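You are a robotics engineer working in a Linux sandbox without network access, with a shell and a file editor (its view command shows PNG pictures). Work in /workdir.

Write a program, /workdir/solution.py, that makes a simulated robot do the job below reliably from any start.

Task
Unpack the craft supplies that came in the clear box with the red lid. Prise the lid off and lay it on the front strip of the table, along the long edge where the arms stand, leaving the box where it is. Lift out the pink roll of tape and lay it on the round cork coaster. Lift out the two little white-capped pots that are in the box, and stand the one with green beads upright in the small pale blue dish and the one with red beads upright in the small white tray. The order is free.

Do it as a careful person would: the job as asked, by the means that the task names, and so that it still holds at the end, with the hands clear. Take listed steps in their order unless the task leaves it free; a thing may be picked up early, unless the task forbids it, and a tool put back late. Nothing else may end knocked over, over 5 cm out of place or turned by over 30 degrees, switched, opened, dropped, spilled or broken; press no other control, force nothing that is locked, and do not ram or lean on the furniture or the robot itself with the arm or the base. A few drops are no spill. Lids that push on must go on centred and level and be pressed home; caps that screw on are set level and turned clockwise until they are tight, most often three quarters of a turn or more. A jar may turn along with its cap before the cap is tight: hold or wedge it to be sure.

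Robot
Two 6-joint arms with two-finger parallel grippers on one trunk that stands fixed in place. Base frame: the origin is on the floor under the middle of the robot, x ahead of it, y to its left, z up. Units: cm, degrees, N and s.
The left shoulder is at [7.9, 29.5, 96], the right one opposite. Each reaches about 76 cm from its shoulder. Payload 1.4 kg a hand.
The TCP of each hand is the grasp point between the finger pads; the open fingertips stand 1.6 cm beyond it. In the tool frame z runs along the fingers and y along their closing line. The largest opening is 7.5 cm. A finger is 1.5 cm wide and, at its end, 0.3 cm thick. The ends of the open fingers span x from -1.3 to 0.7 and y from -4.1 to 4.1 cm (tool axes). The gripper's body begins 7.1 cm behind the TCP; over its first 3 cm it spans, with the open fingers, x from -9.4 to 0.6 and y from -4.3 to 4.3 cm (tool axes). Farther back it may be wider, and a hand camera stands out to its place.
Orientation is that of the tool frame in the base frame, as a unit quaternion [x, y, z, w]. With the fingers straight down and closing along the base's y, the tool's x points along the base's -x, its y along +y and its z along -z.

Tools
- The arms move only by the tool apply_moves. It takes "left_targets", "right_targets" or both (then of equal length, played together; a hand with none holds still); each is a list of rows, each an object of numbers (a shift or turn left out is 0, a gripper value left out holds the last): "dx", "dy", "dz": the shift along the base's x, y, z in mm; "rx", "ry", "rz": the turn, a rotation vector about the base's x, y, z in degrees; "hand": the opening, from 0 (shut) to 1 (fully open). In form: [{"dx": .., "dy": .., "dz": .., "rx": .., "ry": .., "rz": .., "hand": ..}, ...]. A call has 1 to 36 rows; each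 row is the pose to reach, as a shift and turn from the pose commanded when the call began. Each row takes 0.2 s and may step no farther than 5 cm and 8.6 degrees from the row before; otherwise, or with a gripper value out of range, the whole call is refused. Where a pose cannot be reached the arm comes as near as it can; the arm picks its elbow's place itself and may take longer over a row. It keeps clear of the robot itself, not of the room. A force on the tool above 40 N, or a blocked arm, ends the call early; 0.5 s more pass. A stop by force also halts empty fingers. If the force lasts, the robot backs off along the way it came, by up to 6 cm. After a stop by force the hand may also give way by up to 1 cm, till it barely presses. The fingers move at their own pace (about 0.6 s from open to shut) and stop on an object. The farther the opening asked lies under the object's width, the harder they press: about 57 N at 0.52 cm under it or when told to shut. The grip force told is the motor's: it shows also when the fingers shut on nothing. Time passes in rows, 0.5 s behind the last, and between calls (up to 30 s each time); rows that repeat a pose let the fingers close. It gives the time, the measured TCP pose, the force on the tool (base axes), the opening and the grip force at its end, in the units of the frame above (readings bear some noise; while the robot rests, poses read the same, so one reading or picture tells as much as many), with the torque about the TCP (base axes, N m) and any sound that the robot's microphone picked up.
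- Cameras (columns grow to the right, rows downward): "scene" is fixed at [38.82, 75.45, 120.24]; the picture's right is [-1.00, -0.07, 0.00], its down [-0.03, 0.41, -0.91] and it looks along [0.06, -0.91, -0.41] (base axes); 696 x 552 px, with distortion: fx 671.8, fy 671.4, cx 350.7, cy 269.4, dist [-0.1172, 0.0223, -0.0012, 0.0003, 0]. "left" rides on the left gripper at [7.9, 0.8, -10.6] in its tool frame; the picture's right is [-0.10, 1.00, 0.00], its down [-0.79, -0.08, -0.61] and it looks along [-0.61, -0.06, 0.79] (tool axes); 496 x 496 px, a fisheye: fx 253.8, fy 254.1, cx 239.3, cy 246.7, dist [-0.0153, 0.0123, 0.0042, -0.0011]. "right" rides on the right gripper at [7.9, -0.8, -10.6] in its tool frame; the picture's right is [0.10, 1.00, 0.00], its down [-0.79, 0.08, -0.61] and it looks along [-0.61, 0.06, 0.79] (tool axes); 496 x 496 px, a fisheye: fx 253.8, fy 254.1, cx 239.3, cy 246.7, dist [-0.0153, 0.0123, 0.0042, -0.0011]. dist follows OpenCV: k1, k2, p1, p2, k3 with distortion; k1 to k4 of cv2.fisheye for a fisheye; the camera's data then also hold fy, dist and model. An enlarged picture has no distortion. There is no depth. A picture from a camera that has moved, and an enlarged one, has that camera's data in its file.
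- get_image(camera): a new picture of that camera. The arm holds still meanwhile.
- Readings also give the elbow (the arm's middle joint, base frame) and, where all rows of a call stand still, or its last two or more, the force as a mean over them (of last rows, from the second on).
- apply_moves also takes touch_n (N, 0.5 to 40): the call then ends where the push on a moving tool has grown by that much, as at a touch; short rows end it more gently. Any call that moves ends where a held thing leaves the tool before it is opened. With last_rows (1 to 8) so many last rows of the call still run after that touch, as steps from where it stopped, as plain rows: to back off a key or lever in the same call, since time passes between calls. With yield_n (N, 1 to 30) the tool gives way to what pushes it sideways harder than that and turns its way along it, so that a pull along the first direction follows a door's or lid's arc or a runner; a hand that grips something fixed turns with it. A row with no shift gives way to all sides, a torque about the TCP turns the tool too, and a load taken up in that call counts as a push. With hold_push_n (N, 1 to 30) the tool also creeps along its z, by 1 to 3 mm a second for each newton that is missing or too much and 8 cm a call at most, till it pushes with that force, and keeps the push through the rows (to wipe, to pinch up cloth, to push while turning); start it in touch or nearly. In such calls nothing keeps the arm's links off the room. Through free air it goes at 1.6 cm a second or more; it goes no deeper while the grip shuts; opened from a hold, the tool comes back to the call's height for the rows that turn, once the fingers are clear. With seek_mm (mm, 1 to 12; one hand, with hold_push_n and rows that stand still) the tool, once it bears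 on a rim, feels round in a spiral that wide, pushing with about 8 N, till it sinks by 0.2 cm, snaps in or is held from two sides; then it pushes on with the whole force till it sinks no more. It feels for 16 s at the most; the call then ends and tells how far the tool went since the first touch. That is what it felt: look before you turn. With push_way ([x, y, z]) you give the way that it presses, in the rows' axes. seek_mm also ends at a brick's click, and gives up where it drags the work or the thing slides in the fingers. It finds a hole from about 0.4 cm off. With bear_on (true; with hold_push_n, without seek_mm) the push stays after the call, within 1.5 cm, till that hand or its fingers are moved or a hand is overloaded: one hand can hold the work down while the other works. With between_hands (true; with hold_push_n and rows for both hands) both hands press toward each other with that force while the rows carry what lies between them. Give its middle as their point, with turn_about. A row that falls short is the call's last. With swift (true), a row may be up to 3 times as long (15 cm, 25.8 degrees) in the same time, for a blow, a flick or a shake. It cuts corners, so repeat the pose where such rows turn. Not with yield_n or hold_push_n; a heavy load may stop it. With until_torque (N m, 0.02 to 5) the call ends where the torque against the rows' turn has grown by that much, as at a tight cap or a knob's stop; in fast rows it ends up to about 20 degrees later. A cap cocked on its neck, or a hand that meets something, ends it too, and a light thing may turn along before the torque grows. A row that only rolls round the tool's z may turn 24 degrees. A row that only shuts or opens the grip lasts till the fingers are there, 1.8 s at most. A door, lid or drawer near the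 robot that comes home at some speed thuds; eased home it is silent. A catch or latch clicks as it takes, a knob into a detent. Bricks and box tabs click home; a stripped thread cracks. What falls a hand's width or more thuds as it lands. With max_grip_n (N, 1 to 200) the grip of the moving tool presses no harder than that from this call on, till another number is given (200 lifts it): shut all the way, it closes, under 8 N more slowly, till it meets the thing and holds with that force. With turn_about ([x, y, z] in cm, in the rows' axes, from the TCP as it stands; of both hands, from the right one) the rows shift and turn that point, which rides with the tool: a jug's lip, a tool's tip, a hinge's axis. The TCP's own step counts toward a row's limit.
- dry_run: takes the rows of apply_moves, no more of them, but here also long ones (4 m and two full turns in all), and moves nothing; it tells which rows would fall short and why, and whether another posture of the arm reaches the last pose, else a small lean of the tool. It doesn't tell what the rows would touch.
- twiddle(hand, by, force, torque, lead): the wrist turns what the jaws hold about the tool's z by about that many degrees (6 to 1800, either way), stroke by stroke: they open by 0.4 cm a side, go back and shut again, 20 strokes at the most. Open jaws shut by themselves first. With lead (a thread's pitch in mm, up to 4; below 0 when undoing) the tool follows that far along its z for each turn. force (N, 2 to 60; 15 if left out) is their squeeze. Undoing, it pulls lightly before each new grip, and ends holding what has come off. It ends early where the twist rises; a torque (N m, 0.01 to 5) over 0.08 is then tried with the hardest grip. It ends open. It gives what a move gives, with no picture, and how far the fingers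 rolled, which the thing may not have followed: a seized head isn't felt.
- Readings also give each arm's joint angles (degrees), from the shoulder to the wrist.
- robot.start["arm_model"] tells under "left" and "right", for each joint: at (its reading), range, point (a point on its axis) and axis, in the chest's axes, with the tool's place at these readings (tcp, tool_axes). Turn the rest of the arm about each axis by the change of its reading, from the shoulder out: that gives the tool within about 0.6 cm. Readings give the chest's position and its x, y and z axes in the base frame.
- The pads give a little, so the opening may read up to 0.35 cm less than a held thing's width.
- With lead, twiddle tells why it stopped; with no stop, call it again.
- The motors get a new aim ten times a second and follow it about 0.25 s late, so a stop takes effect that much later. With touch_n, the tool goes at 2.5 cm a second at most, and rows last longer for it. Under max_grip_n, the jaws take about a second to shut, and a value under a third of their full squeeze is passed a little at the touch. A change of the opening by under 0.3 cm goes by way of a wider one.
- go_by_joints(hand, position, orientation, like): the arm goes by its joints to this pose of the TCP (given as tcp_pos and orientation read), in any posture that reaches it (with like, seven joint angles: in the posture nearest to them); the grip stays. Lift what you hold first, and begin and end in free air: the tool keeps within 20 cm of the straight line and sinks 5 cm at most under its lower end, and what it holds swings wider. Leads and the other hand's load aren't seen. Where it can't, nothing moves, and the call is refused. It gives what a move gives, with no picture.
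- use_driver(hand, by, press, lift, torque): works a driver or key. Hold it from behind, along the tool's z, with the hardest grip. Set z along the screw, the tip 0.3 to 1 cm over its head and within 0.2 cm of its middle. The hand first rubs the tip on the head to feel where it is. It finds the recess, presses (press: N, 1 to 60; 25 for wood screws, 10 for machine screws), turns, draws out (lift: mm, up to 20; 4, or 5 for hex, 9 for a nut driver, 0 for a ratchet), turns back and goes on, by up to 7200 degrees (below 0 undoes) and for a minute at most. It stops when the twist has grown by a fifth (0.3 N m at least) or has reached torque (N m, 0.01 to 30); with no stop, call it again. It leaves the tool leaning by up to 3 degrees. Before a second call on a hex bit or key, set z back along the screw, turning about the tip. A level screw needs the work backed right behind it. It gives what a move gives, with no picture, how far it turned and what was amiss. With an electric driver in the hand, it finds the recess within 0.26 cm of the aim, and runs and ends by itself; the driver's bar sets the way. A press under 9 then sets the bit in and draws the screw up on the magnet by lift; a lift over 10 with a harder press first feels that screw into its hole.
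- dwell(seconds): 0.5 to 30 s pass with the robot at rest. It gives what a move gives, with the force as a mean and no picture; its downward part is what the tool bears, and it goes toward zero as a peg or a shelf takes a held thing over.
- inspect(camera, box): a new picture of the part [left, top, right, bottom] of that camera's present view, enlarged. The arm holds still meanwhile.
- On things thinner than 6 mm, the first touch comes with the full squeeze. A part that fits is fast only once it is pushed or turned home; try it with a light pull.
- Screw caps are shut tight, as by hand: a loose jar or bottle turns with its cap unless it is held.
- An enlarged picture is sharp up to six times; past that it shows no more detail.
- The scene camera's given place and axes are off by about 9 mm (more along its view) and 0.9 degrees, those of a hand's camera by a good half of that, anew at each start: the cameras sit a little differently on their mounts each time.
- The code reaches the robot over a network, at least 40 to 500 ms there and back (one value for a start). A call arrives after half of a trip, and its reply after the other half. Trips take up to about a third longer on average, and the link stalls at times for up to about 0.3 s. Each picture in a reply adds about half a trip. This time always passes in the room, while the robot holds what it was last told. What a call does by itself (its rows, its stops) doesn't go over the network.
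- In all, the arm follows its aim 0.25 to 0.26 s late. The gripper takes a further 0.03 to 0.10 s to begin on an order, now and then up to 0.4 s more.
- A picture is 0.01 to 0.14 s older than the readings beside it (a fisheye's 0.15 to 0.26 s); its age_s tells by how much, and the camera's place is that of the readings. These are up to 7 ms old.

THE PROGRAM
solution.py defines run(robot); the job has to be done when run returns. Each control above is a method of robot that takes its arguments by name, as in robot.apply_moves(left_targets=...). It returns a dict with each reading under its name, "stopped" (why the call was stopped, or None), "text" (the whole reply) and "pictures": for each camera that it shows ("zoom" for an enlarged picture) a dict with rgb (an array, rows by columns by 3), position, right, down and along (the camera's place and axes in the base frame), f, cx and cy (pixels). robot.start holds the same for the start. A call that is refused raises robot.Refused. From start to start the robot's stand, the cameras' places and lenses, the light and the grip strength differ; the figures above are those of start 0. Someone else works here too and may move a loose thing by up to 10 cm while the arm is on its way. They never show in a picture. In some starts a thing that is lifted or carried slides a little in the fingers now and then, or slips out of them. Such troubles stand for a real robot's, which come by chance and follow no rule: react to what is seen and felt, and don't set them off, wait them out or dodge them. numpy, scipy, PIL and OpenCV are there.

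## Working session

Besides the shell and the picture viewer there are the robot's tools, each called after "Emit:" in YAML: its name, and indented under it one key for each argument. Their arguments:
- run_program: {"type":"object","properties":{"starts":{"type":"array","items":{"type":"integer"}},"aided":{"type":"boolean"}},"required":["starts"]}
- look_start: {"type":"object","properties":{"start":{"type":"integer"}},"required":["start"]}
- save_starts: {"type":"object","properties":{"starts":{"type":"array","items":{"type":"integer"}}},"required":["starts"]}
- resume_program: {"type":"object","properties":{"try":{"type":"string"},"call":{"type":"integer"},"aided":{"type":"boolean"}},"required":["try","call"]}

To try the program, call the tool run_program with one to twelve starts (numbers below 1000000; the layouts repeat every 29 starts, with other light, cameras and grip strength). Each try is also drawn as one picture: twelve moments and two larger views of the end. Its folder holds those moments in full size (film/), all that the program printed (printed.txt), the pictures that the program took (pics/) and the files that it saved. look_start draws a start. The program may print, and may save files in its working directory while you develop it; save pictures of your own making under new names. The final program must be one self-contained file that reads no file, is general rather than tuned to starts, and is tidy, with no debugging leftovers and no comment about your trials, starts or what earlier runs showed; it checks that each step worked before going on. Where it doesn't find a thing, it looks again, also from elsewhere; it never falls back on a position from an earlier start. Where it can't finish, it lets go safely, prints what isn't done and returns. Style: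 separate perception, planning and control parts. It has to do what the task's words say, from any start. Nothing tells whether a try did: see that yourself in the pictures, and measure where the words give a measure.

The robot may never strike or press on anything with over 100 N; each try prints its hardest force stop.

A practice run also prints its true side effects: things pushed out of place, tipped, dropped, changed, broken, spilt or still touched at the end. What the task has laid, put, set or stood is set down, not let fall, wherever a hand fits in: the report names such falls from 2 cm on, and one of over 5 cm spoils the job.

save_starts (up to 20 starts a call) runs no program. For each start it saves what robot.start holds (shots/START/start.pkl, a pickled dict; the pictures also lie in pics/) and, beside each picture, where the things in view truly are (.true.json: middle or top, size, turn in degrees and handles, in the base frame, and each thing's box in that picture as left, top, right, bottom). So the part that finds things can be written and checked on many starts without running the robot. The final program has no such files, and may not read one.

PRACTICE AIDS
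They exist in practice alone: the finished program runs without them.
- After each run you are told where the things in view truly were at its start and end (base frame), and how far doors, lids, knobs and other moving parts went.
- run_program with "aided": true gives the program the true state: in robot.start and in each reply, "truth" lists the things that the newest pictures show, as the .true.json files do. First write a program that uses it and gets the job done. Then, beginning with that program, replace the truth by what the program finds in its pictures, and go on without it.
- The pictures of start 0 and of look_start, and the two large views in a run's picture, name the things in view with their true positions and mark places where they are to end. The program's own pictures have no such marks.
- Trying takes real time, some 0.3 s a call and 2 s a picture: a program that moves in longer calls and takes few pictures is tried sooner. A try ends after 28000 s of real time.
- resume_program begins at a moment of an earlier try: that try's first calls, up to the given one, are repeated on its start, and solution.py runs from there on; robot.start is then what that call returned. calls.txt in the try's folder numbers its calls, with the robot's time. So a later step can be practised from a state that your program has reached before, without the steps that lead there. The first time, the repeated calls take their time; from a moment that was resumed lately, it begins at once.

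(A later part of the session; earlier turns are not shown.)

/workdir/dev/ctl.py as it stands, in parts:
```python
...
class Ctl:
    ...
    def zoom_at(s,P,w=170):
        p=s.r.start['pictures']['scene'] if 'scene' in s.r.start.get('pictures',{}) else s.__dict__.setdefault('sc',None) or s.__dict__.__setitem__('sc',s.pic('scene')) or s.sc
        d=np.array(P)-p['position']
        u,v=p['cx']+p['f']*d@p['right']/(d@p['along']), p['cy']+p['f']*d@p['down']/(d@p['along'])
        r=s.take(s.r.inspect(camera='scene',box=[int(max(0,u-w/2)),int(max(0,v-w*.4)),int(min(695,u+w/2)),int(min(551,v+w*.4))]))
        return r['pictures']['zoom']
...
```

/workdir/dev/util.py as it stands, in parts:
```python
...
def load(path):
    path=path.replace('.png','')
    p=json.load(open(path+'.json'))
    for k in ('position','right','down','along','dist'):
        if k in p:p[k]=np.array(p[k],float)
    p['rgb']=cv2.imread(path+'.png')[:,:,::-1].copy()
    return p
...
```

```bash
cd /workdir; mkdir -p src; cat > src/1_base.py <<'E'
"""Unpack the craft box: prise off its lid, then set out the two bead pots and the roll of tape.

The file has five parts: geometry, perception, control, planning and the job itself.
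Lengths are in cm, angles in degrees and forces in N, all in the robot's base frame.
"""
from dataclasses import dataclass

import cv2
import numpy as np
from scipy.ndimage import gaussian_filter1d
from scipy.optimize import least_squares
from scipy.spatial.transform import Rotation

# ======================================================================================
# Geometry, and the shapes of the gripper and of the things
# ======================================================================================

UP = np.array([0.0, 0.0, 1.0])


def unit(v):
    v = np.asarray(v, float)
    return v / (np.linalg.norm(v, axis=-1, keepdims=True) + 1e-12)


def turn(rotvec):
    return Rotation.from_rotvec(np.radians(rotvec)).as_matrix()


def rotvec(matrix):
    return np.degrees(Rotation.from_matrix(matrix).as_rotvec())


def yawed(angle):
    return turn([0, 0, angle])


def heading(v):
    return float(np.degrees(np.arctan2(v[1], v[0])))


def wrap(angle, period=360):
    return (angle + period / 2) % period - period / 2


def apart(a, b):
    """Distance between two points, seen from above."""
    return float(np.hypot(a[0] - b[0], a[1] - b[1]))


class Pose:
    """A rigid frame; `@` chains frames or carries points out of the frame."""

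    def __init__(self, p=(0, 0, 0), R=np.eye(3)):
        self.p, self.R = np.array(p, float), R

    def __matmul__(self, other):
        if isinstance(other, Pose):
            return Pose(self.p + self.R @ other.p, self.R @ other.R)
        return np.asarray(other, float) @ self.R.T + self.p

    def inv(self):
        return Pose(-self.R.T @ self.p, self.R.T)

    def raised(self, dz):
        return Pose(self.p + dz * UP, self.R)

    def toward(self, other, share):
        return Pose(self.p + share * (other.p - self.p),
                    turn(share * rotvec(other.R @ self.R.T)) @ self.R)

    def steps_to(self, other, step, angle):
        need = max(np.linalg.norm(other.p - self.p) / step,
                   np.linalg.norm(rotvec(other.R @ self.R.T)) / angle)
        return max(1, int(np.ceil(need)))

    @property
    def yaw(self):
        return heading(self.R[:, 0])


def rounded_rect(half_x, half_y, radius, z, per_corner=8):
    """Anticlockwise points on the corners of a level rounded rectangle."""
    points = []
    for k, (sx, sy) in enumerate([(1, 1), (-1, 1), (-1, -1), (1, -1)]):
        t = np.linspace(0, np.pi / 2, per_corner) + k * np.pi / 2
        points.append(np.c_[sx * (half_x - radius) + radius * np.cos(t),
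                            sy * (half_y - radius) + radius * np.sin(t), np.full(per_corner, z)])
    return np.vstack(points)


def circle(radius, z, count=48):
    t = np.linspace(0, 2 * np.pi, count, endpoint=False)
    return np.c_[radius * np.cos(t), radius * np.sin(t), np.full(count, z)]


def along(corners, step):
    """Evenly spread points of a polyline, and its direction at each."""
    points, ways = [], []
    for a, b in zip(corners, corners[1:]):
        count = max(1, round(np.linalg.norm(b - a) / step))
        points.append(a + (b - a) * ((np.arange(count) + 0.5) / count)[:, None])
        ways.append(np.tile(unit(b - a), (count, 1)))
    return np.vstack(points), np.vstack(ways)


# The gripper, in its tool frame.
FULL_OPENING = 7.5
TIP = np.array([0.0, 0.0, 1.6])
FINGER_OUTLINE = np.array([          # as the hand's camera sees it; y counts from the pad
    [0.89, 2.06, -5], [0.89, 1.15, -2.8], [0.89, 0.63, -1.6], [0.89, 0.32, 0], [0.61, 0.27, 1.6],
    [0.61, 0, 1.6], [-0.47, 0, 1.6], [-1.85, 0, 0], [-3.11, 0, -2], [-4.45, 0, -4]])

# The lid, about its middle, with x along it: its body and the two tabs at its ends.
LID_HALF = np.array([8.48, 4.9, 0.83])
LID_PARTS = [np.vstack([rounded_rect(8.48, 4.9, 2.95, -0.83), rounded_rect(8.48, 4.9, 2.95, 0.73),
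                        rounded_rect(8.35, 4.77, 2.82, 0.83)])]
LID_PARTS += [np.array([[end * x, y, z] for x in (8.37, 8.62) for y in (-2.5, 2.5) for z in (-1.74, 0.38)])
              for end in (1, -1)]
LID_RIM, LID_RIM_WIDTH = 4.33, 1.15  # the middle of the raised rim along the long sides
LID_RECESS = 0.55                    # the floor inside that rim
LID_SEATED, LID_LOOSE, LID_LYING = 5.95, 6.1, 1.3     # heights of its middle over the table

# The box and the small things, with heights over what they stand on.
BOX_HEIGHT, BOX_FLOOR = 6.1, 0.4
BOX_WALL = 4.15                      # half the outer width just under the lid
POT_RADIUS, CAP_RADIUS, POT_HEIGHT, CAP_HEIGHT = 1.35, 1.5, 4.7, 0.9
TAPE_RADIUS, TAPE_HOLE, TAPE_HEIGHT = 2.15, 1.5, 1.5
E
cat > src/2_see.py <<'E'


# ======================================================================================
# Perception
# ======================================================================================

class View:
    """A picture with its camera. `fix` moves the camera from its given to its estimated place."""

    def __init__(self, picture, fix=Pose()):
        self.rgb = np.asarray(picture["rgb"], np.float32)
        axes = np.array([picture["right"], picture["down"], picture["along"]], float).T
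        self.pose = fix @ Pose(picture["position"], Rotation.from_matrix(axes).as_matrix())
        self.focal = np.array([picture["f"], picture.get("fy", picture["f"])], float)
        self.centre = np.array([picture["cx"], picture["cy"]], float)
        self.fisheye = picture.get("model") == "fisheye"
        self.dist = np.array(picture.get("dist", np.zeros(5)), float)
        self.clear = np.ones(self.rgb.shape[:2], np.uint8)

    @property
    def eye(self):
        return self.pose.p

    def project(self, points):
        c = (np.asarray(points, float) - self.eye) @ self.pose.R
        if self.fisheye:
            r = np.hypot(c[..., :1], c[..., 1:2]) + 1e-12
            t = np.arctan2(r, c[..., 2:])
            xy = c[..., :2] * t * np.polyval(np.r_[self.dist[::-1], 1], t * t) / r
        else:
            k1, k2, p1, p2, k3 = self.dist
            x, y = np.moveaxis(np.clip(c[..., :2] / np.maximum(c[..., 2:], 1e-3), -1.2, 1.2), -1, 0)
            rr = x * x + y * y
            grow = 1 + rr * (k1 + rr * (k2 + rr * k3))
            xy = np.stack([x * grow + 2 * p1 * x * y + p2 * (rr + 2 * x * x),
                           y * grow + 2 * p2 * x * y + p1 * (rr + 2 * y * y)], -1)
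        return xy * self.focal + self.centre

    def rays(self, pixels):
        xy = (np.asarray(pixels, float) - self.centre) / self.focal
        if self.fisheye:
            t = r = np.linalg.norm(xy, axis=1) + 1e-12
            for _ in range(6):
                t = r / np.polyval(np.r_[self.dist[::-1], 1], t * t)
            c = np.c_[xy * (np.sin(t) / r)[:, None], np.cos(t)]
        else:
            c = unit(np.c_[cv2.undistortPoints(xy[:, None], np.eye(3), self.dist)[:, 0], np.ones(len(xy))])
        return c @ self.pose.R.T

    def on_plane(self, pixels, z):
        rays = self.rays(pixels)
        return self.eye + rays * ((z - self.eye[2]) / np.minimum(rays[:, 2], -1e-3))[:, None]

    def edge(self, points, ways):
        """Pixels of a contour and their outward normals; it runs anticlockwise to the eye."""
        pixels = self.project(points)
        way = unit(self.project(points + 0.02 * ways) - pixels)
        return pixels, np.stack([-way[..., 1], way[..., 0]], -1)

    def shows(self, pixels):
        return sample(self.clear, pixels, cv2.BORDER_CONSTANT) > 0.99

    def hide_gripper(self, tool, opening):
        """Mark the gripper, and the dark corners of the fisheye, as telling nothing."""
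        self.clear[:] = 0
        cv2.circle(self.clear, tuple(int(c) for c in self.centre), int(1.06 * self.focal[0]), 1, -1)
        shapes = [np.array([[0.6, y, z] for y, z in ((-8, -6), (8, -6), (8, -10), (-8, -10))]) + [[-6, 0, 0]]]
        for side in (1, -1):
            finger = np.vstack([FINGER_OUTLINE, [[-7, 0, -7], [-7, 4, -8], [0.9, 3.5, -7.5]]])
            shapes.append((finger + [0, opening / 2, 0]) * [1, side, 1])
        for shape in shapes:
            outline = self.project(tool @ along(np.vstack([shape, shape[:1]]), 0.3)[0]).round().astype(np.int32)
            cv2.fillPoly(self.clear, [outline], 0)
            cv2.polylines(self.clear, [outline], True, 0, 5)
        self.clear[int(self.project(tool @ [-6, 0, -6])[1]):] = 0


def sample(image, pixels, border=cv2.BORDER_REPLICATE):
    pixels = np.asarray(pixels, np.float32)
    grid = pixels.reshape(-1 if pixels.ndim < 3 else len(pixels), 1 if pixels.ndim < 3 else -1, 2)
    values = cv2.remap(image.astype(np.float32), grid, None, cv2.INTER_LINEAR, borderMode=border)
    return values.reshape(pixels.shape[:-1] + image.shape[2:])


def blur(image, sigma):
    return cv2.GaussianBlur(image, (0, 0), sigma)


def steepest_rise(image, pixels, normals, reach):
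    """Along each normal, the point where the image rises most steeply, and that slope."""
    offsets = np.arange(-reach, reach + 0.01, 0.5)
    slope = np.gradient(sample(image, pixels[:, None] + normals[:, None] * offsets[:, None]), 0.5, axis=1)
    k = np.clip(slope.argmax(1), 1, len(offsets) - 2)
    before, peak, after = (slope[np.arange(len(k)), k + d] for d in (-1, 0, 1))
    fine = np.clip(0.5 * (before - after) / np.minimum(before - 2 * peak + after, -1e-9), -1, 1)
    return pixels + normals * (offsets[k] + 0.5 * fine)[:, None], peak


def fit_camera_mount(picture, tool, opening):
    """How the hand's camera truly sits, from where it sees its own fingers.

    Returns the correction in the tool frame and the fit's error in pixels.
    """
    view = View(picture, tool.inv())
    parts = [along(((FINGER_OUTLINE + [0, opening / 2, 0]) * [1, side, 1])[::side], 0.25) for side in (1, -1)]
    points, ways = (np.vstack(part) for part in zip(*parts))
    given = view.pose
    image = blur(view.rgb[..., 0], 0.8)

    def seen_with(x):
        view.pose = Pose(given.p + x[:3], turn(x[3:]) @ given.R)
        return view.edge(points, ways)

    pixels, normals = seen_with(np.zeros(6))
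    shifts = np.mgrid[-28:29:2, -28:29:2].reshape(2, -1).T
    level = np.log(blur(image, 1.5) + 10)
    contrast = sample(level, pixels + 3 * normals + shifts[:, None]) - sample(level, pixels - 3 * normals + shifts[:, None])
    rough = pixels + shifts[np.clip(contrast, -0.4, 0.4).mean(1).argmax()]
    x = least_squares(lambda x: np.r_[0.2 * (seen_with(x)[0] - rough).ravel(), x / 0.3], np.zeros(6)).x
    for reach in (8, 6, 4, 3, 2):
        pixels, normals = seen_with(x)
        found, _ = steepest_rise(image, pixels, normals, reach)
        fit = least_squares(lambda x: np.r_[((seen_with(x)[0] - found) * normals).sum(1) / 0.6, x / 0.35],
                            x, loss="soft_l1")
        x = fit.x
    seen_with(x)
    return view.pose @ given.inv(), 0.6 * float(np.median(np.abs(fit.fun[:-6])))


# ---- The lid -------------------------------------------------------------------------

def red_patches(view):
    """Masks of the larger red patches, largest first."""
    rgb = blur(view.rgb, 0.7)
    r, g, b = np.moveaxis(rgb, -1, 0)
    red = (r - g - np.abs(g - b)) / (r + g + b + 30) > 0.12
    _, labels, stats, _ = cv2.connectedComponentsWithStats(red.astype(np.uint8))
    return [labels == k for k in 1 + np.argsort(-stats[1:, cv2.CC_STAT_AREA])[:4]
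            if stats[k, cv2.CC_STAT_AREA] > 500]


def free_outline(view, mask, count=250, reach=3.0):
    """Sub-pixel points of a red patch's outline, where it lies before a lighter ground."""
    contour = max(cv2.findContours(mask.astype(np.uint8), cv2.RETR_EXTERNAL, cv2.CHAIN_APPROX_NONE)[0], key=len)
    contour = gaussian_filter1d(contour[:, 0].astype(float), 1.5, axis=0, mode="wrap")
    way = unit(np.roll(contour, -2, 0) - np.roll(contour, 2, 0))
    every = max(1, len(contour) // count)
    pixels, normals = contour[::every], np.c_[-way[:, 1], way[:, 0]][::every]
    offsets = np.linspace(-reach, reach, 25)
    profile = sample(view.rgb, pixels[:, None] + normals[:, None] * offsets[:, None])
    inner, outer = profile[:, :3].mean(1), profile[:, -3:].mean(1)
    step = outer - inner
    crossed = ((profile - inner[:, None]) * step[:, None]).sum(2) / ((step * step).sum(1) + 1e-6)[:, None]
    pixels = pixels + normals * (reach * 25 / 24 * (1 - 2 * np.clip(crossed, 0, 1).mean(1)))[:, None]
    lighter = outer.sum(1) > 0.95 * inner.sum(1)
    neutral = (outer[:, 0] - outer[:, 1]) / (outer.sum(1) + 30) < 0.08
    return pixels[lighter & neutral & view.shows(pixels)]


def outside_hull(points, corners):
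    hull = corners[cv2.convexHull(corners.astype(np.float32), returnPoints=False)[:, 0]]
    sides = np.roll(hull, -1, 0) - hull
    normals = unit(np.c_[sides[:, 1], -sides[:, 0]])
    return (points @ normals.T - (hull * normals).sum(1)).max(1)


def fit_lid(view, pixels, guess, spread, lean):
    """The lid's pose from its outline, and the share of the outline that this pose explains."""
    rays = view.rays(pixels)
    ahead = unit(rays.mean(0))
    across = unit(np.cross(view.pose.R[:, 1], ahead))
    axes = np.c_[across, np.cross(ahead, across), ahead]
    rays = rays @ axes
    flat, to_pixels = rays[:, :2] / rays[:, 2:], np.abs(rays[:, 2]) ** 1.5 * view.focal[0]

    def pose(x):
        return Pose(guess.p + x[:3], turn(x[3:]) @ guess.R)

    def misses(x):
        parts = [(pose(x) @ part - view.eye) @ axes for part in LID_PARTS]
        gaps = np.min([outside_hull(flat, c[:, :2] / np.maximum(c[:, 2:], 0.5)) for c in parts], 0)
        return np.r_[gaps * to_pixels, x[:3] / spread, x[3:] / lean]

    x = np.zeros(6)
    for loss, scale in (("soft_l1", 5), ("cauchy", 0.7)):
        x = least_squares(misses, x, loss=loss, f_scale=scale, x_scale=[1, 1, 1, 5, 5, 5], max_nfev=40).x
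    return pose(x), float(np.mean(np.abs(misses(x)[:-6]) < 1.0))


def find_lid(view, height, near=None, sure=False):
    """The lid's pose in this view, or None. `near` is where it was last seen;
    `sure` says that the camera's place has already been corrected in this posture."""
    spread, lean = (0.7, 1.5) if sure else (2.0, 4.0)
    for mask in red_patches(view):
        pixels = free_outline(view, mask)
        if len(pixels) < 60:
            continue
        guesses = [] if near is None else [near]
        top = view.on_plane(np.argwhere(mask)[::7, ::-1], height + LID_HALF[2] / 2)
        middle, size, angle = cv2.minAreaRect(top[:, :2].astype(np.float32))
        if 9 < max(size) < 32:
            yaw = wrap(angle + (90 if size[1] > size[0] else 0), 180)
            guesses.append(Pose([*middle, height], yawed(yaw)))
        for guess in guesses:
            pose, explained = fit_lid(view, pixels, guess, spread if guess is near else 2.0, lean)
            spans = np.ptp(pixels, axis=0).max() > 0.6 * np.ptp(view.project(pose @ LID_PARTS[0]), axis=0).max()
            if explained > 0.7 and spans and abs(pose.p[2] - height) < 4 and pose.R[2, 2] > 0.97:
                return pose
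    return None
E
cat > src/3_ctl.py <<'E'


# ======================================================================================
# Control
# ======================================================================================

class Chain:
    """Kinematics of one arm."""

    JOINTS = [0, 1, 3, 4, 5, 6]      # of the seven readings, those that belong to a real joint

    def __init__(self, model, chest):
        self.rest, self.range = (np.array(model[k], float)[self.JOINTS] for k in ("at", "range"))
        self.points = chest @ np.array(model["point"])[self.JOINTS]
        self.axes = unit(np.array(model["axis"])[self.JOINTS]) @ chest.R.T
        self.tool = chest @ Pose(model["tcp"], Rotation.from_matrix(np.array(model["tool_axes"]).T).as_matrix())

    def forward(self, q):
        """The tool's pose and its Jacobian (per radian)."""
        frame, points, axes = Pose(), [], []
        for point, axis, spin in zip(self.points, self.axes, turn(self.axes * (q - self.rest)[:, None])):
            points.append(frame @ point)
            axes.append(frame.R @ axis)
            frame = frame @ Pose(point - spin @ point, spin)
        tool = frame @ self.tool
        return tool, np.vstack([np.cross(axes, tool.p - np.array(points)).T, np.array(axes).T])

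    def within(self, q, margin):
        return np.clip(q, self.range[:, 0] + margin, self.range[:, 1] - margin)

    def inverse(self, goal, q, margin=0.0):
        """Joint angles that come nearest to the goal, and by how much they miss it."""
        weight = np.array([1, 1, 1, 10, 10, 10.0])
        for _ in range(30):
            tool, jacobian = self.forward(q)
            error = np.r_[goal.p - tool.p, np.radians(rotvec(goal.R @ tool.R.T))] * weight
            if np.linalg.norm(error) < 2e-3:
                break
            jacobian = jacobian * weight[:, None]
            step = np.degrees(np.linalg.solve(jacobian.T @ jacobian + 0.05 * np.eye(6), jacobian.T @ error))
            moved = self.within(q + step * min(1, 15 / np.abs(step).max()), margin)
            if np.abs(moved - q).max() < 1e-3:
                break
            q = moved
        return q, float(np.linalg.norm(error))


class Arm:
    """One arm: where it truly is, and what must be commanded to get it somewhere."""

    DEAD_BAND = np.array([0.2, 0.62, 0.4, 0.3, 0.4, 0.25])     # lag of each joint by friction
    STIFFNESS = np.array([75, 75, 75, 10, 30, 10.0])           # N m per radian

    def __init__(self, name, reply):
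        self.name, self.side = name, 1 if name == "left" else -1
        chest = Pose(reply["chest position"], Rotation.from_matrix(np.array(reply["chest axes"]).T).as_matrix())
        self.chain = Chain(reply["arm_model"][name], chest)
        self.error = Pose()          # the true tool in the frame of the read one
        self.mount = Pose()          # the true camera from the given one, in the tool frame
        self.sag = np.zeros(6)       # the joints' steady lag, learnt on the way
        self.read(reply)
        self.commanded = self.reading

    def read(self, reply):
        self.reading = Pose(reply[self.name + "_tcp_pos"],
                            Rotation.from_quat(reply[self.name + "_orientation"]).as_matrix())
        self.opening = reply[self.name + "_opening"]
        self.q = self.chain.inverse(self.reading, np.array(reply[self.name + "_joint angles"])[Chain.JOINTS])[0]

    @property
    def pose(self):
        return self.reading @ self.error

    @property
    def shoulder(self):
        return self.chain.points[0]

    def view(self, picture):
        view = View(picture, self.pose @ self.mount @ self.reading.inv())
        view.hide_gripper(self.pose, self.opening)
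        return view

    def correct(self, fix):
        """Take in that the tool is truly at `fix @ pose`."""
        self.error = self.reading.inv() @ fix @ self.pose

    def reaches(self, *poses):
        q = self.chain.rest
        for pose in poses:
            q, miss = self.chain.inverse(pose, q, margin=2.5)
            if miss > 0.05:
                return False
        return True

    def commands(self, path, loads=None):
        """Poses to command for a path, leading each joint by its friction, sag and load.

        A load is a force and the point of the tool at which it is to be exerted.
        """
        q, slack, out = self.q, self.q, []
        self.lead = np.zeros(6)
        for k, pose in enumerate(path):
            q = self.chain.inverse(pose @ self.error.inv(), q)[0]
            slack = np.clip(slack, q - 0.15, q + 0.15)
            self.lead = (q - slack) / 0.15
            aim = q + self.sag + self.DEAD_BAND * self.lead
            if loads is not None:
                force, point = loads[k]
                jacobian = self.chain.forward(q)[1]
                torque = jacobian.T @ np.r_[force, np.cross(pose.R @ point, force)] / 100
                aim = aim + np.degrees(torque / self.STIFFNESS)
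            out.append(self.chain.forward(self.chain.within(aim, 0.3))[0])
        return out

    def learn_sag(self):
        """After a move through free air: what of the joints' lag is not friction."""
        lag = self.chain.inverse(self.commanded, self.q)[0] - self.q
        self.sag = np.where(np.abs(self.lead) > 0.99,
                            0.4 * self.sag + 0.6 * (lag - self.DEAD_BAND * self.lead),
                            np.clip(self.sag, lag - 1.2 * self.DEAD_BAND, lag + 1.2 * self.DEAD_BAND))


class Rig:
    """The robot's controls: both arms, the cameras and the microphone."""

    MAX_ROWS = 36

    def __init__(self, robot):
        self.robot = robot
        self.arms = [Arm(name, robot.start) for name in ("left", "right")]
        self.sounds = []

    def take(self, reply):
        for arm in self.arms:
            arm.read(reply)
        self.sounds += [line for line in reply["text"].splitlines() if line.startswith("heard")]
        return reply

    def picture(self, camera):
        return self.take(self.robot.get_image(camera=camera))["pictures"][camera]

    def look(self, arm):
        return arm.view(self.picture(arm.name))

    def play(self, commands, openings=None, **options):
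        """Run equally long lists of commanded poses. Returns why it stopped early, or None."""
        rows, last = [], {arm: arm.commanded for arm in commands}
        for poses in zip(*commands.values()):
            row = dict(zip(commands, poses))
            count = max(last[arm].steps_to(row[arm], 4.8, 8.3) for arm in row)
            rows += [{arm: last[arm].toward(row[arm], (k + 1) / count) for arm in row} for k in range(count)]
            last = row
        for first in range(0, len(rows), self.MAX_ROWS):
            chunk = rows[first:first + self.MAX_ROWS]
            targets = {arm.name + "_targets": [self.row(arm, row[arm], (openings or {}).get(arm)) for row in chunk]
                       for arm in commands}
            reply = self.take(self.robot.apply_moves(**targets, **options))
            for arm in commands:
                arm.commanded = chunk[-1][arm]
                if reply["stopped"] or arm.name + " hand out of reach" in reply["text"]:
                    arm.commanded, arm.sag, arm.lead = arm.reading, np.zeros(6), np.zeros(6)
            if reply["stopped"]:
                return reply["stopped"]
        return None

    @staticmethod
    def row(arm, pose, opening):
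        numbers = np.r_[10 * (pose.p - arm.commanded.p), rotvec(pose.R @ arm.commanded.R.T)]
        row = dict(zip(("dx", "dy", "dz", "rx", "ry", "rz"), map(float, numbers)))
        if opening is not None:
            row["hand"] = min(1.0, opening / FULL_OPENING)
        return row

    def move(self, goals, step=3.0, opening=None, exact=False, touching=False):
        """Straight moves of one or both arms. `exact` takes up what is left of the way;
        `touching` says that something may be in the way."""
        for _ in range(3 if exact else 1):
            count = max(arm.pose.steps_to(goal, step, 6) for arm, goal in goals.items())
            commands = {arm: arm.commands([arm.pose.toward(goal, (k + 1) / count) for k in range(count)])
                        for arm, goal in goals.items()}
            stopped = self.play(commands, dict.fromkeys(goals, opening))
            if stopped:
                return stopped
            if not touching:
                for arm in goals:
                    arm.learn_sag()
            if all(np.linalg.norm(arm.pose.p - goal.p) < 0.15 for arm, goal in goals.items()):
                break
        return None

    def grip(self, arm, opening, force=200):
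        """Work the fingers, with the arm at rest."""
        return self.play({arm: [arm.commanded] * 4}, {arm: opening}, max_grip_n=force)
E
```

```text
(no output)
```

```bash
cd /workdir; cat > src/2b_table.py <<'E'


# ---- The table -----------------------------------------------------------------------

class Overhead:
    """A view redrawn to scale as if from straight above, for things at one height.
    Rows run along x and columns along y."""

    def __init__(self, view, centre, half, z, cell):
        self.cell, self.z = cell, z
        self.xs, self.ys = (c + np.arange(-h, h, cell) for c, h in zip(centre[:2], np.broadcast_to(half, 2)))
        self.points = np.stack([*np.meshgrid(self.xs, self.ys, indexing="ij"),
                                np.full((len(self.xs), len(self.ys)), z)], -1)
        pixels = view.project(self.points)
        self.rgb, self.shown = sample(view.rgb, pixels), view.shows(pixels)

    def pixels(self, points):
        return (np.asarray(points)[..., 1::-1] - [self.ys[0], self.xs[0]]) / self.cell


def chroma(rgb):
    return rgb / (rgb.sum(-1, keepdims=True) + 1e-3)


def table_colour(view, near, z):
    """The table's colour in this view: that of the lighter half of what lies round a place."""
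    above = Overhead(view, near, 14, z, 0.4)
    rgb = above.rgb[above.shown] if above.shown.any() else view.rgb.reshape(-1, 3)
    return np.median(rgb[rgb.sum(1) >= np.median(rgb.sum(1))], axis=0)


def bare_table(above, colour):
    """Where an overhead picture shows nothing but the table, lit or shaded."""
    rgb = cv2.medianBlur(above.rgb, 5) / colour
    return (np.abs(chroma(rgb) - 1 / 3).sum(-1) < 0.07) & (rgb.mean(-1) > 0.4)


def find_front_edge(view, box, z):
    """A frame on the table's near edge, abreast of the box and with x into the table, or None."""
    above = Overhead(view, box - [16, 0, 0], (24, 36), z, 0.2)
    bare = bare_table(above, table_colour(view, box, z))
    evidence = np.where(above.shown, bare - 0.5, 0).astype(np.float32)
    depths, offsets = np.arange(-34, -4, 0.2), np.arange(-34, 34, 0.5)
    best, edge = 0.3, None
    for angle in np.arange(-15, 15.1, 1.0):
        lines = Pose(box, yawed(angle)) @ np.stack(np.broadcast_arrays(depths[:, None], offsets, 0), -1)
        profile = sample(evidence, above.pixels(lines), cv2.BORDER_CONSTANT).mean(1)
        rise = np.convolve(profile, np.r_[np.ones(8), -np.ones(8)] / 8, "same")
        if rise.max() > best:
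            best = rise.max()
            edge = Pose([*box[:2], z], yawed(angle)) @ Pose([depths[rise.argmax()] - 0.1, 0, 0])
    return edge


def is_bare(view, spot, half):
    """Whether the view shows a rectangle of the table to be free."""
    above = Overhead(view, spot.p, max(half) + 3, spot.p[2], 0.2)
    inside = (np.abs((spot.inv() @ above.points)[..., :2]) < half).all(-1)
    taken = ~bare_table(above, table_colour(view, spot.p, spot.p[2])) & above.shown
    return above.shown[inside].mean() > 0.7 and taken[inside].mean() < 0.01
E
cat > dev/build.sh <<'E'
cd /workdir; cat src/[0-9]*.py > dev/main.py
E
sh dev/build.sh; cat > /tmp/t.py <<'E'
import sys;sys.path[:0]=['dev','.']
from main import *
import pickle,json,glob,time
np.set_printoptions(precision=2,suppress=True,linewidth=200)
BX=[(46,7),(36,-3),(46,2),(41,-3),(36,2),(41,2)]
for s in range(29):
    st=pickle.load(open(f'shots/{s}/start.pkl','rb'));out=[];t0=time.time();b=np.r_[BX[s%6],79.95]
    for h in('left','right','scene'):
        if h!='scene':
            a=Arm(h,st);a.mount,e=fit_camera_mount(st['pictures'][h],a.pose,a.opening);v=a.view(st['pictures'][h])
        else:v=View(st['pictures'][h]);e=0
        L=find_lid(v,79.95)
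        if L is None:out.append(f'{h[0]} {e:.2f} none');continue
        o=f'{h[0]} {e:.2f} {L.p-b} {rotvec(L.R).round(1)}'
        if h!='scene':
            A=turn(np.degrees(np.cross(L.R[:,2],UP)));fix=Pose(a.pose.p-A@a.pose.p,A);L=fix@L;a.correct(fix.raised(79.95-L.p[2]))
            v=a.view(st['pictures'][h]);E=find_front_edge(v,L.p,74)
            o+=f' dz{79.95-L.p[2]:.1f} '+(f'E{np.linalg.norm((E.p-L.p)[:2]):.1f} {E.yaw-L.yaw:.0f}' if E else 'noedge')
        out.append(o)
    print(s,' | '.join(out),'%.1fs'%(time.time()-t0))
E
python3 /tmp/t.py
```

```text
0 l 0.12 [-0.77 -1.05 -0.44] [-1.3  2.2 -3.2] dz0.3 E16.3 1 | r 0.13 [ 0.1   0.23 -0.28] [ 2.7  1.7 -2.9] dz0.3 E16.9 -1 | s 0.00 [-0.78 -1.18 -0.54] [ 0.4  0.5 -1.3] 0.5s
1 l 0.11 [ 0.81 -0.97 -1.42] [-5.5 -0.8  1.6] dz3.0 E16.7 0 | r 0.11 [ 0.88  0.47 -0.6 ] [ 1.4 -3.6 -1.3] dz1.2 E16.7 0 | s 0.00 [-0.17  1.44  0.61] [ 0.7 -0.4 -0.8] 0.4s
2 l 0.14 [-0.34 -0.32 -1.01] [ 1.3 -0.9 -2.2] dz0.8 E16.5 0 | r 0.22 [ 1.03  0.64 -1.56] [ 1.4 -1.2 -0.5] dz2.3 E18.1 0 | s 0.00 [-0.58  2.5   0.94] [ 0.2 -0.7  0.9] 0.4s
3 l 0.15 [ 1.21 -0.31  0.05] [ 0.4 -1.7  0. ] dz0.4 E16.5 1 | r 0.11 [ 0.21 -0.12 -0.63] [-2.8 -1.7 -3. ] dz-0.0 E16.3 2 | s 0.00 [-0.78  0.64  0.31] [-0.1 -0.   0.1] 0.5s
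4 l 0.18 [-0.57 -0.72 -0.51] [-4.8  1.2 -0.9] dz1.3 E16.5 -0 | r 0.17 [ 0.09 -0.03 -0.91] [-1.  -0.7 -0.2] dz0.7 E16.5 0 | s 0.00 [ 0.34  1.58 -1.37] [-2.  -1.6 -2. ] 0.9s
5 l 0.17 [ 0.28 -0.74 -2.34] [-7.1  1.4  1.3] dz4.3 E16.9 -0 | r 0.15 [-0.2  -0.21 -0.96] [-2.5  0.2  0.4] dz0.4 E16.3 1 | s 0.00 [-0.58  0.7   0.01] [-0.8 -0.4 -2.4] 0.6s
6 l 0.16 [ 0.35  0.6  -1.31] [ 5.  -0.5 -0.7] dz0.7 E17.1 1 | r 0.18 [ 0.54 -0.7  -2.21] [ 1.8  2.3 -0.6] dz1.8 E17.9 1 | s 0.00 [-0.88 -0.88 -0.32] [-0.4  0.3  1. ] 0.5s
7 l 0.19 [ 0.94 -1.29  0.55] [-0.6 -3.  -0.7] dz0.2 E16.1 1 | r 0.15 [0.45 0.67 0.17] [ 0.4  0.3 -1. ] dz-0.0 E16.1 -0 | s 0.00 [ 0.17  1.47 -0.81] [-5.8  0.5  2.9] 0.6s
8 l 0.13 [ 0.12 -0.39 -0.59] [ 0.5  0.1 -2.6] dz0.5 E16.9 1 | r 0.15 none | s 0.00 [-2.54  3.31  0.02] [0.7 0.9 2.9] 0.6s
9 l 0.15 [-1.21 -0.99 -0.15] [-0.2 -0.2 -1.5] dz0.3 E16.5 -1 | r 0.16 [ 0.66  0.49 -0.26] [-1.3 -1.9 -1.3] dz0.4 E16.3 0 | s 0.00 [ 0.02  0.46 -2.01] [-1.1  0.2 -0.1] 0.7s
10 l 0.14 [ 0.17 -1.11 -0.1 ] [-3.6  0.2  1.8] dz0.8 E16.3 0 | r 0.17 [-0.17  0.79 -0.79] [ 1.6 -0.9  1.1] dz1.3 E16.7 -0 | s 0.00 [-1.33  1.65  0.81] [0.4 1.6 2. ] 0.7s
11 l 0.17 [ 0.52 -1.32  0.5 ] [-2.  -2.   0.5] dz0.2 E16.1 0 | r 0.14 [0.14 1.45 0.11] [ 1.3 -2.5 -1.5] dz0.6 E16.5 2 | s 0.00 [ 0.33  3.35 -1.55] [-0.9  1.   0.7] 0.6s
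12 l 0.12 [ 0.32 -1.3   0.11] [-1.9  0.2 -1.2] dz0.2 E16.9 1 | r 0.13 [-1.49 -0.24 -0.33] [0.3 4.9 1.8] dz-1.2 E16.9 -1 | s 0.00 [-1.23  1.13  0.81] [ 0.  -0.3 -0.9] 0.6s
13 l 0.15 [-0.19 -0.98 -0.52] [-0.  -2.3 -3.1] dz0.9 E16.3 0 | r 0.14 [-0.19 -0.23 -0.78] [-0.5  0.5 -1.6] dz0.7 E16.5 1 | s 0.00 [-0.99 -0.41 -0.38] [-2.1  0.   0.9] 1.3s
14 l 0.12 [-1.02  0.94 -1.85] [ 3.   2.2 -0.4] dz0.6 E16.5 -1 | r 0.11 [0.07 1.29 0.09] [ 1.9 -0.3 -0.7] dz0.4 E16.5 1 | s 0.00 [-0.76  0.18  0.86] [1.1 0.3 0.2] 0.5s
15 l 0.12 [ 0.74 -1.81  0.88] [-4.7 -0.6  3.7] dz0.4 E16.1 0 | r 0.15 [ 1.83 -0.17 -0.88] [ 1.4 -3.9 -2.3] dz1.9 E16.7 0 | s 0.00 [ 1.55  1.57 -0.87] [-0.7  0.5 -2. ] 0.4s
16 l 0.18 [-0.79 -0.47 -0.32] [ 0.5  0.1 -1.9] dz0.2 E16.1 -0 | r 0.12 [0.95 0.83 0.17] [ 2.7  0.5 -7.9] dz0.4 E16.5 1 | s 0.00 [-2.65  0.11 -0.22] [-0.5  1.5  5.1] 0.6s
17 l 0.18 [-0.37  0.03 -2.39] [-0.9  3.9  0.9] dz2.4 E16.5 0 | r 0.10 [0.35 0.65 0.02] [ 1.1 -0.4 -1.5] dz0.3 E16.5 0 | s 0.00 [-0.32  0.92 -1.31] [-0.6  0.4 -0. ] 0.4s
18 l 0.13 [-0.12 -0.63 -0.32] [ 0.3  0.  -1.5] dz0.3 E16.3 0 | r 0.12 none | s 0.00 [ 0.85 -0.93  0.27] [-0.1  0.3 -0.2] 0.3s
19 l 0.13 [ 0.29  0.23 -0.67] [ 0.9 -0.  -0.2] dz0.5 E16.3 0 | r 0.12 [1.05 1.57 0.04] [ 2.3 -3.  -3.3] dz0.7 E16.5 0 | s 0.00 [1.03 0.06 0.29] [-0.4  0.2 -0.1] 0.5s
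20 l 0.15 [ 0.86 -0.85  0.01] [ 0.  -1.9 -0.7] dz0.5 E16.7 1 | r 0.19 [ 0.18 -0.71 -1.53] [-0.1  1.7 -2.3] dz1.0 E17.3 0 | s 0.00 [-1.81  0.92  2.47] [0.5 1.1 0.6] 0.6s
21 l 0.11 [ 1.66 -0.56  0.78] [-1.8 -1.4  6.2] dz0.1 E16.3 -0 | r 0.19 [0.52 0.54 0.18] [ 0.7 -6.2 -6.7] dz1.2 E17.5 5 | s 0.00 [ 0.43 -1.75 -1.09] [-1.1  0.2  0.5] 0.6s
22 l 0.14 [ 0.44  0.29 -1.15] [-1.2 -0.9  0.2] dz1.5 E16.7 -0 | r 0.13 [ 0.88  1.02 -0.45] [-1.9 -5.5  2.8] dz0.5 E16.7 0 | s 0.00 [-1.05  0.6  -1.94] [-0.1  0.8  2.9] 0.6s
23 l 0.11 [-1.63 -0.98 -1.18] [-0.8  4.  -6.3] dz0.5 E16.1 1 | r 0.16 [1.2  0.52 0.38] [-1.7 -3.3 -3.7] dz-0.2 E16.5 1 | s 0.00 [ 1.74  0.47 -0.75] [-0.2 -0.1 -0.9] 0.4s
24 l 0.13 [-0.92 -0.76 -1.  ] [ 1.6  0.1 -6. ] dz0.7 E16.5 -0 | r 0.15 [ 0.39 -1.17 -0.35] [-0.1  1.2 -2. ] dz-0.1 E17.1 -0 | s 0.00 [ 0.54  1.3  -0.85] [1.  0.1 1.3] 0.4s
25 l 0.14 [ 0.43  0.16 -0.9 ] [-0.1 -0.8  0.5] dz1.0 E16.5 -0 | r 0.15 [-0.24 -0.05 -1.84] [ 1.3  0.1 -2.9] dz2.1 E17.1 1 | s 0.00 [-0.23 -2.22 -0.39] [-1.1  0.7 -0.4] 0.4s
26 l 0.14 none | r 0.15 [-0.7  -1.03 -2.19] [-2.1  3.3  2.4] dz0.7 E17.3 -1 | s 0.00 [ 1.48  1.38 -0.03] [ 1.2  0.3 -0.1] 0.9s
27 l 0.18 [ 0.78 -0.59 -1.02] [-2.  -0.5 -1.9] dz1.5 E16.9 1 | r 0.14 [-0.09  0.23 -0.6 ] [-0.7  0.9 -1.4] dz0.2 E16.3 -1 | s 0.00 [-1.26  1.94 -0.92] [-1.4  2.6  4.1] 0.8s
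28 l 0.16 [-1.38 -0.17 -0.09] [-0.6  3.3  0.9] dz0.3 E16.1 -1 | r 0.19 [0.96 2.   0.79] [ 2.  -5.  -0.2] dz0.0 E16.3 0 | s 0.00 [0.2  0.28 1.03] [0.1 0.6 0.7] 0.6s
```

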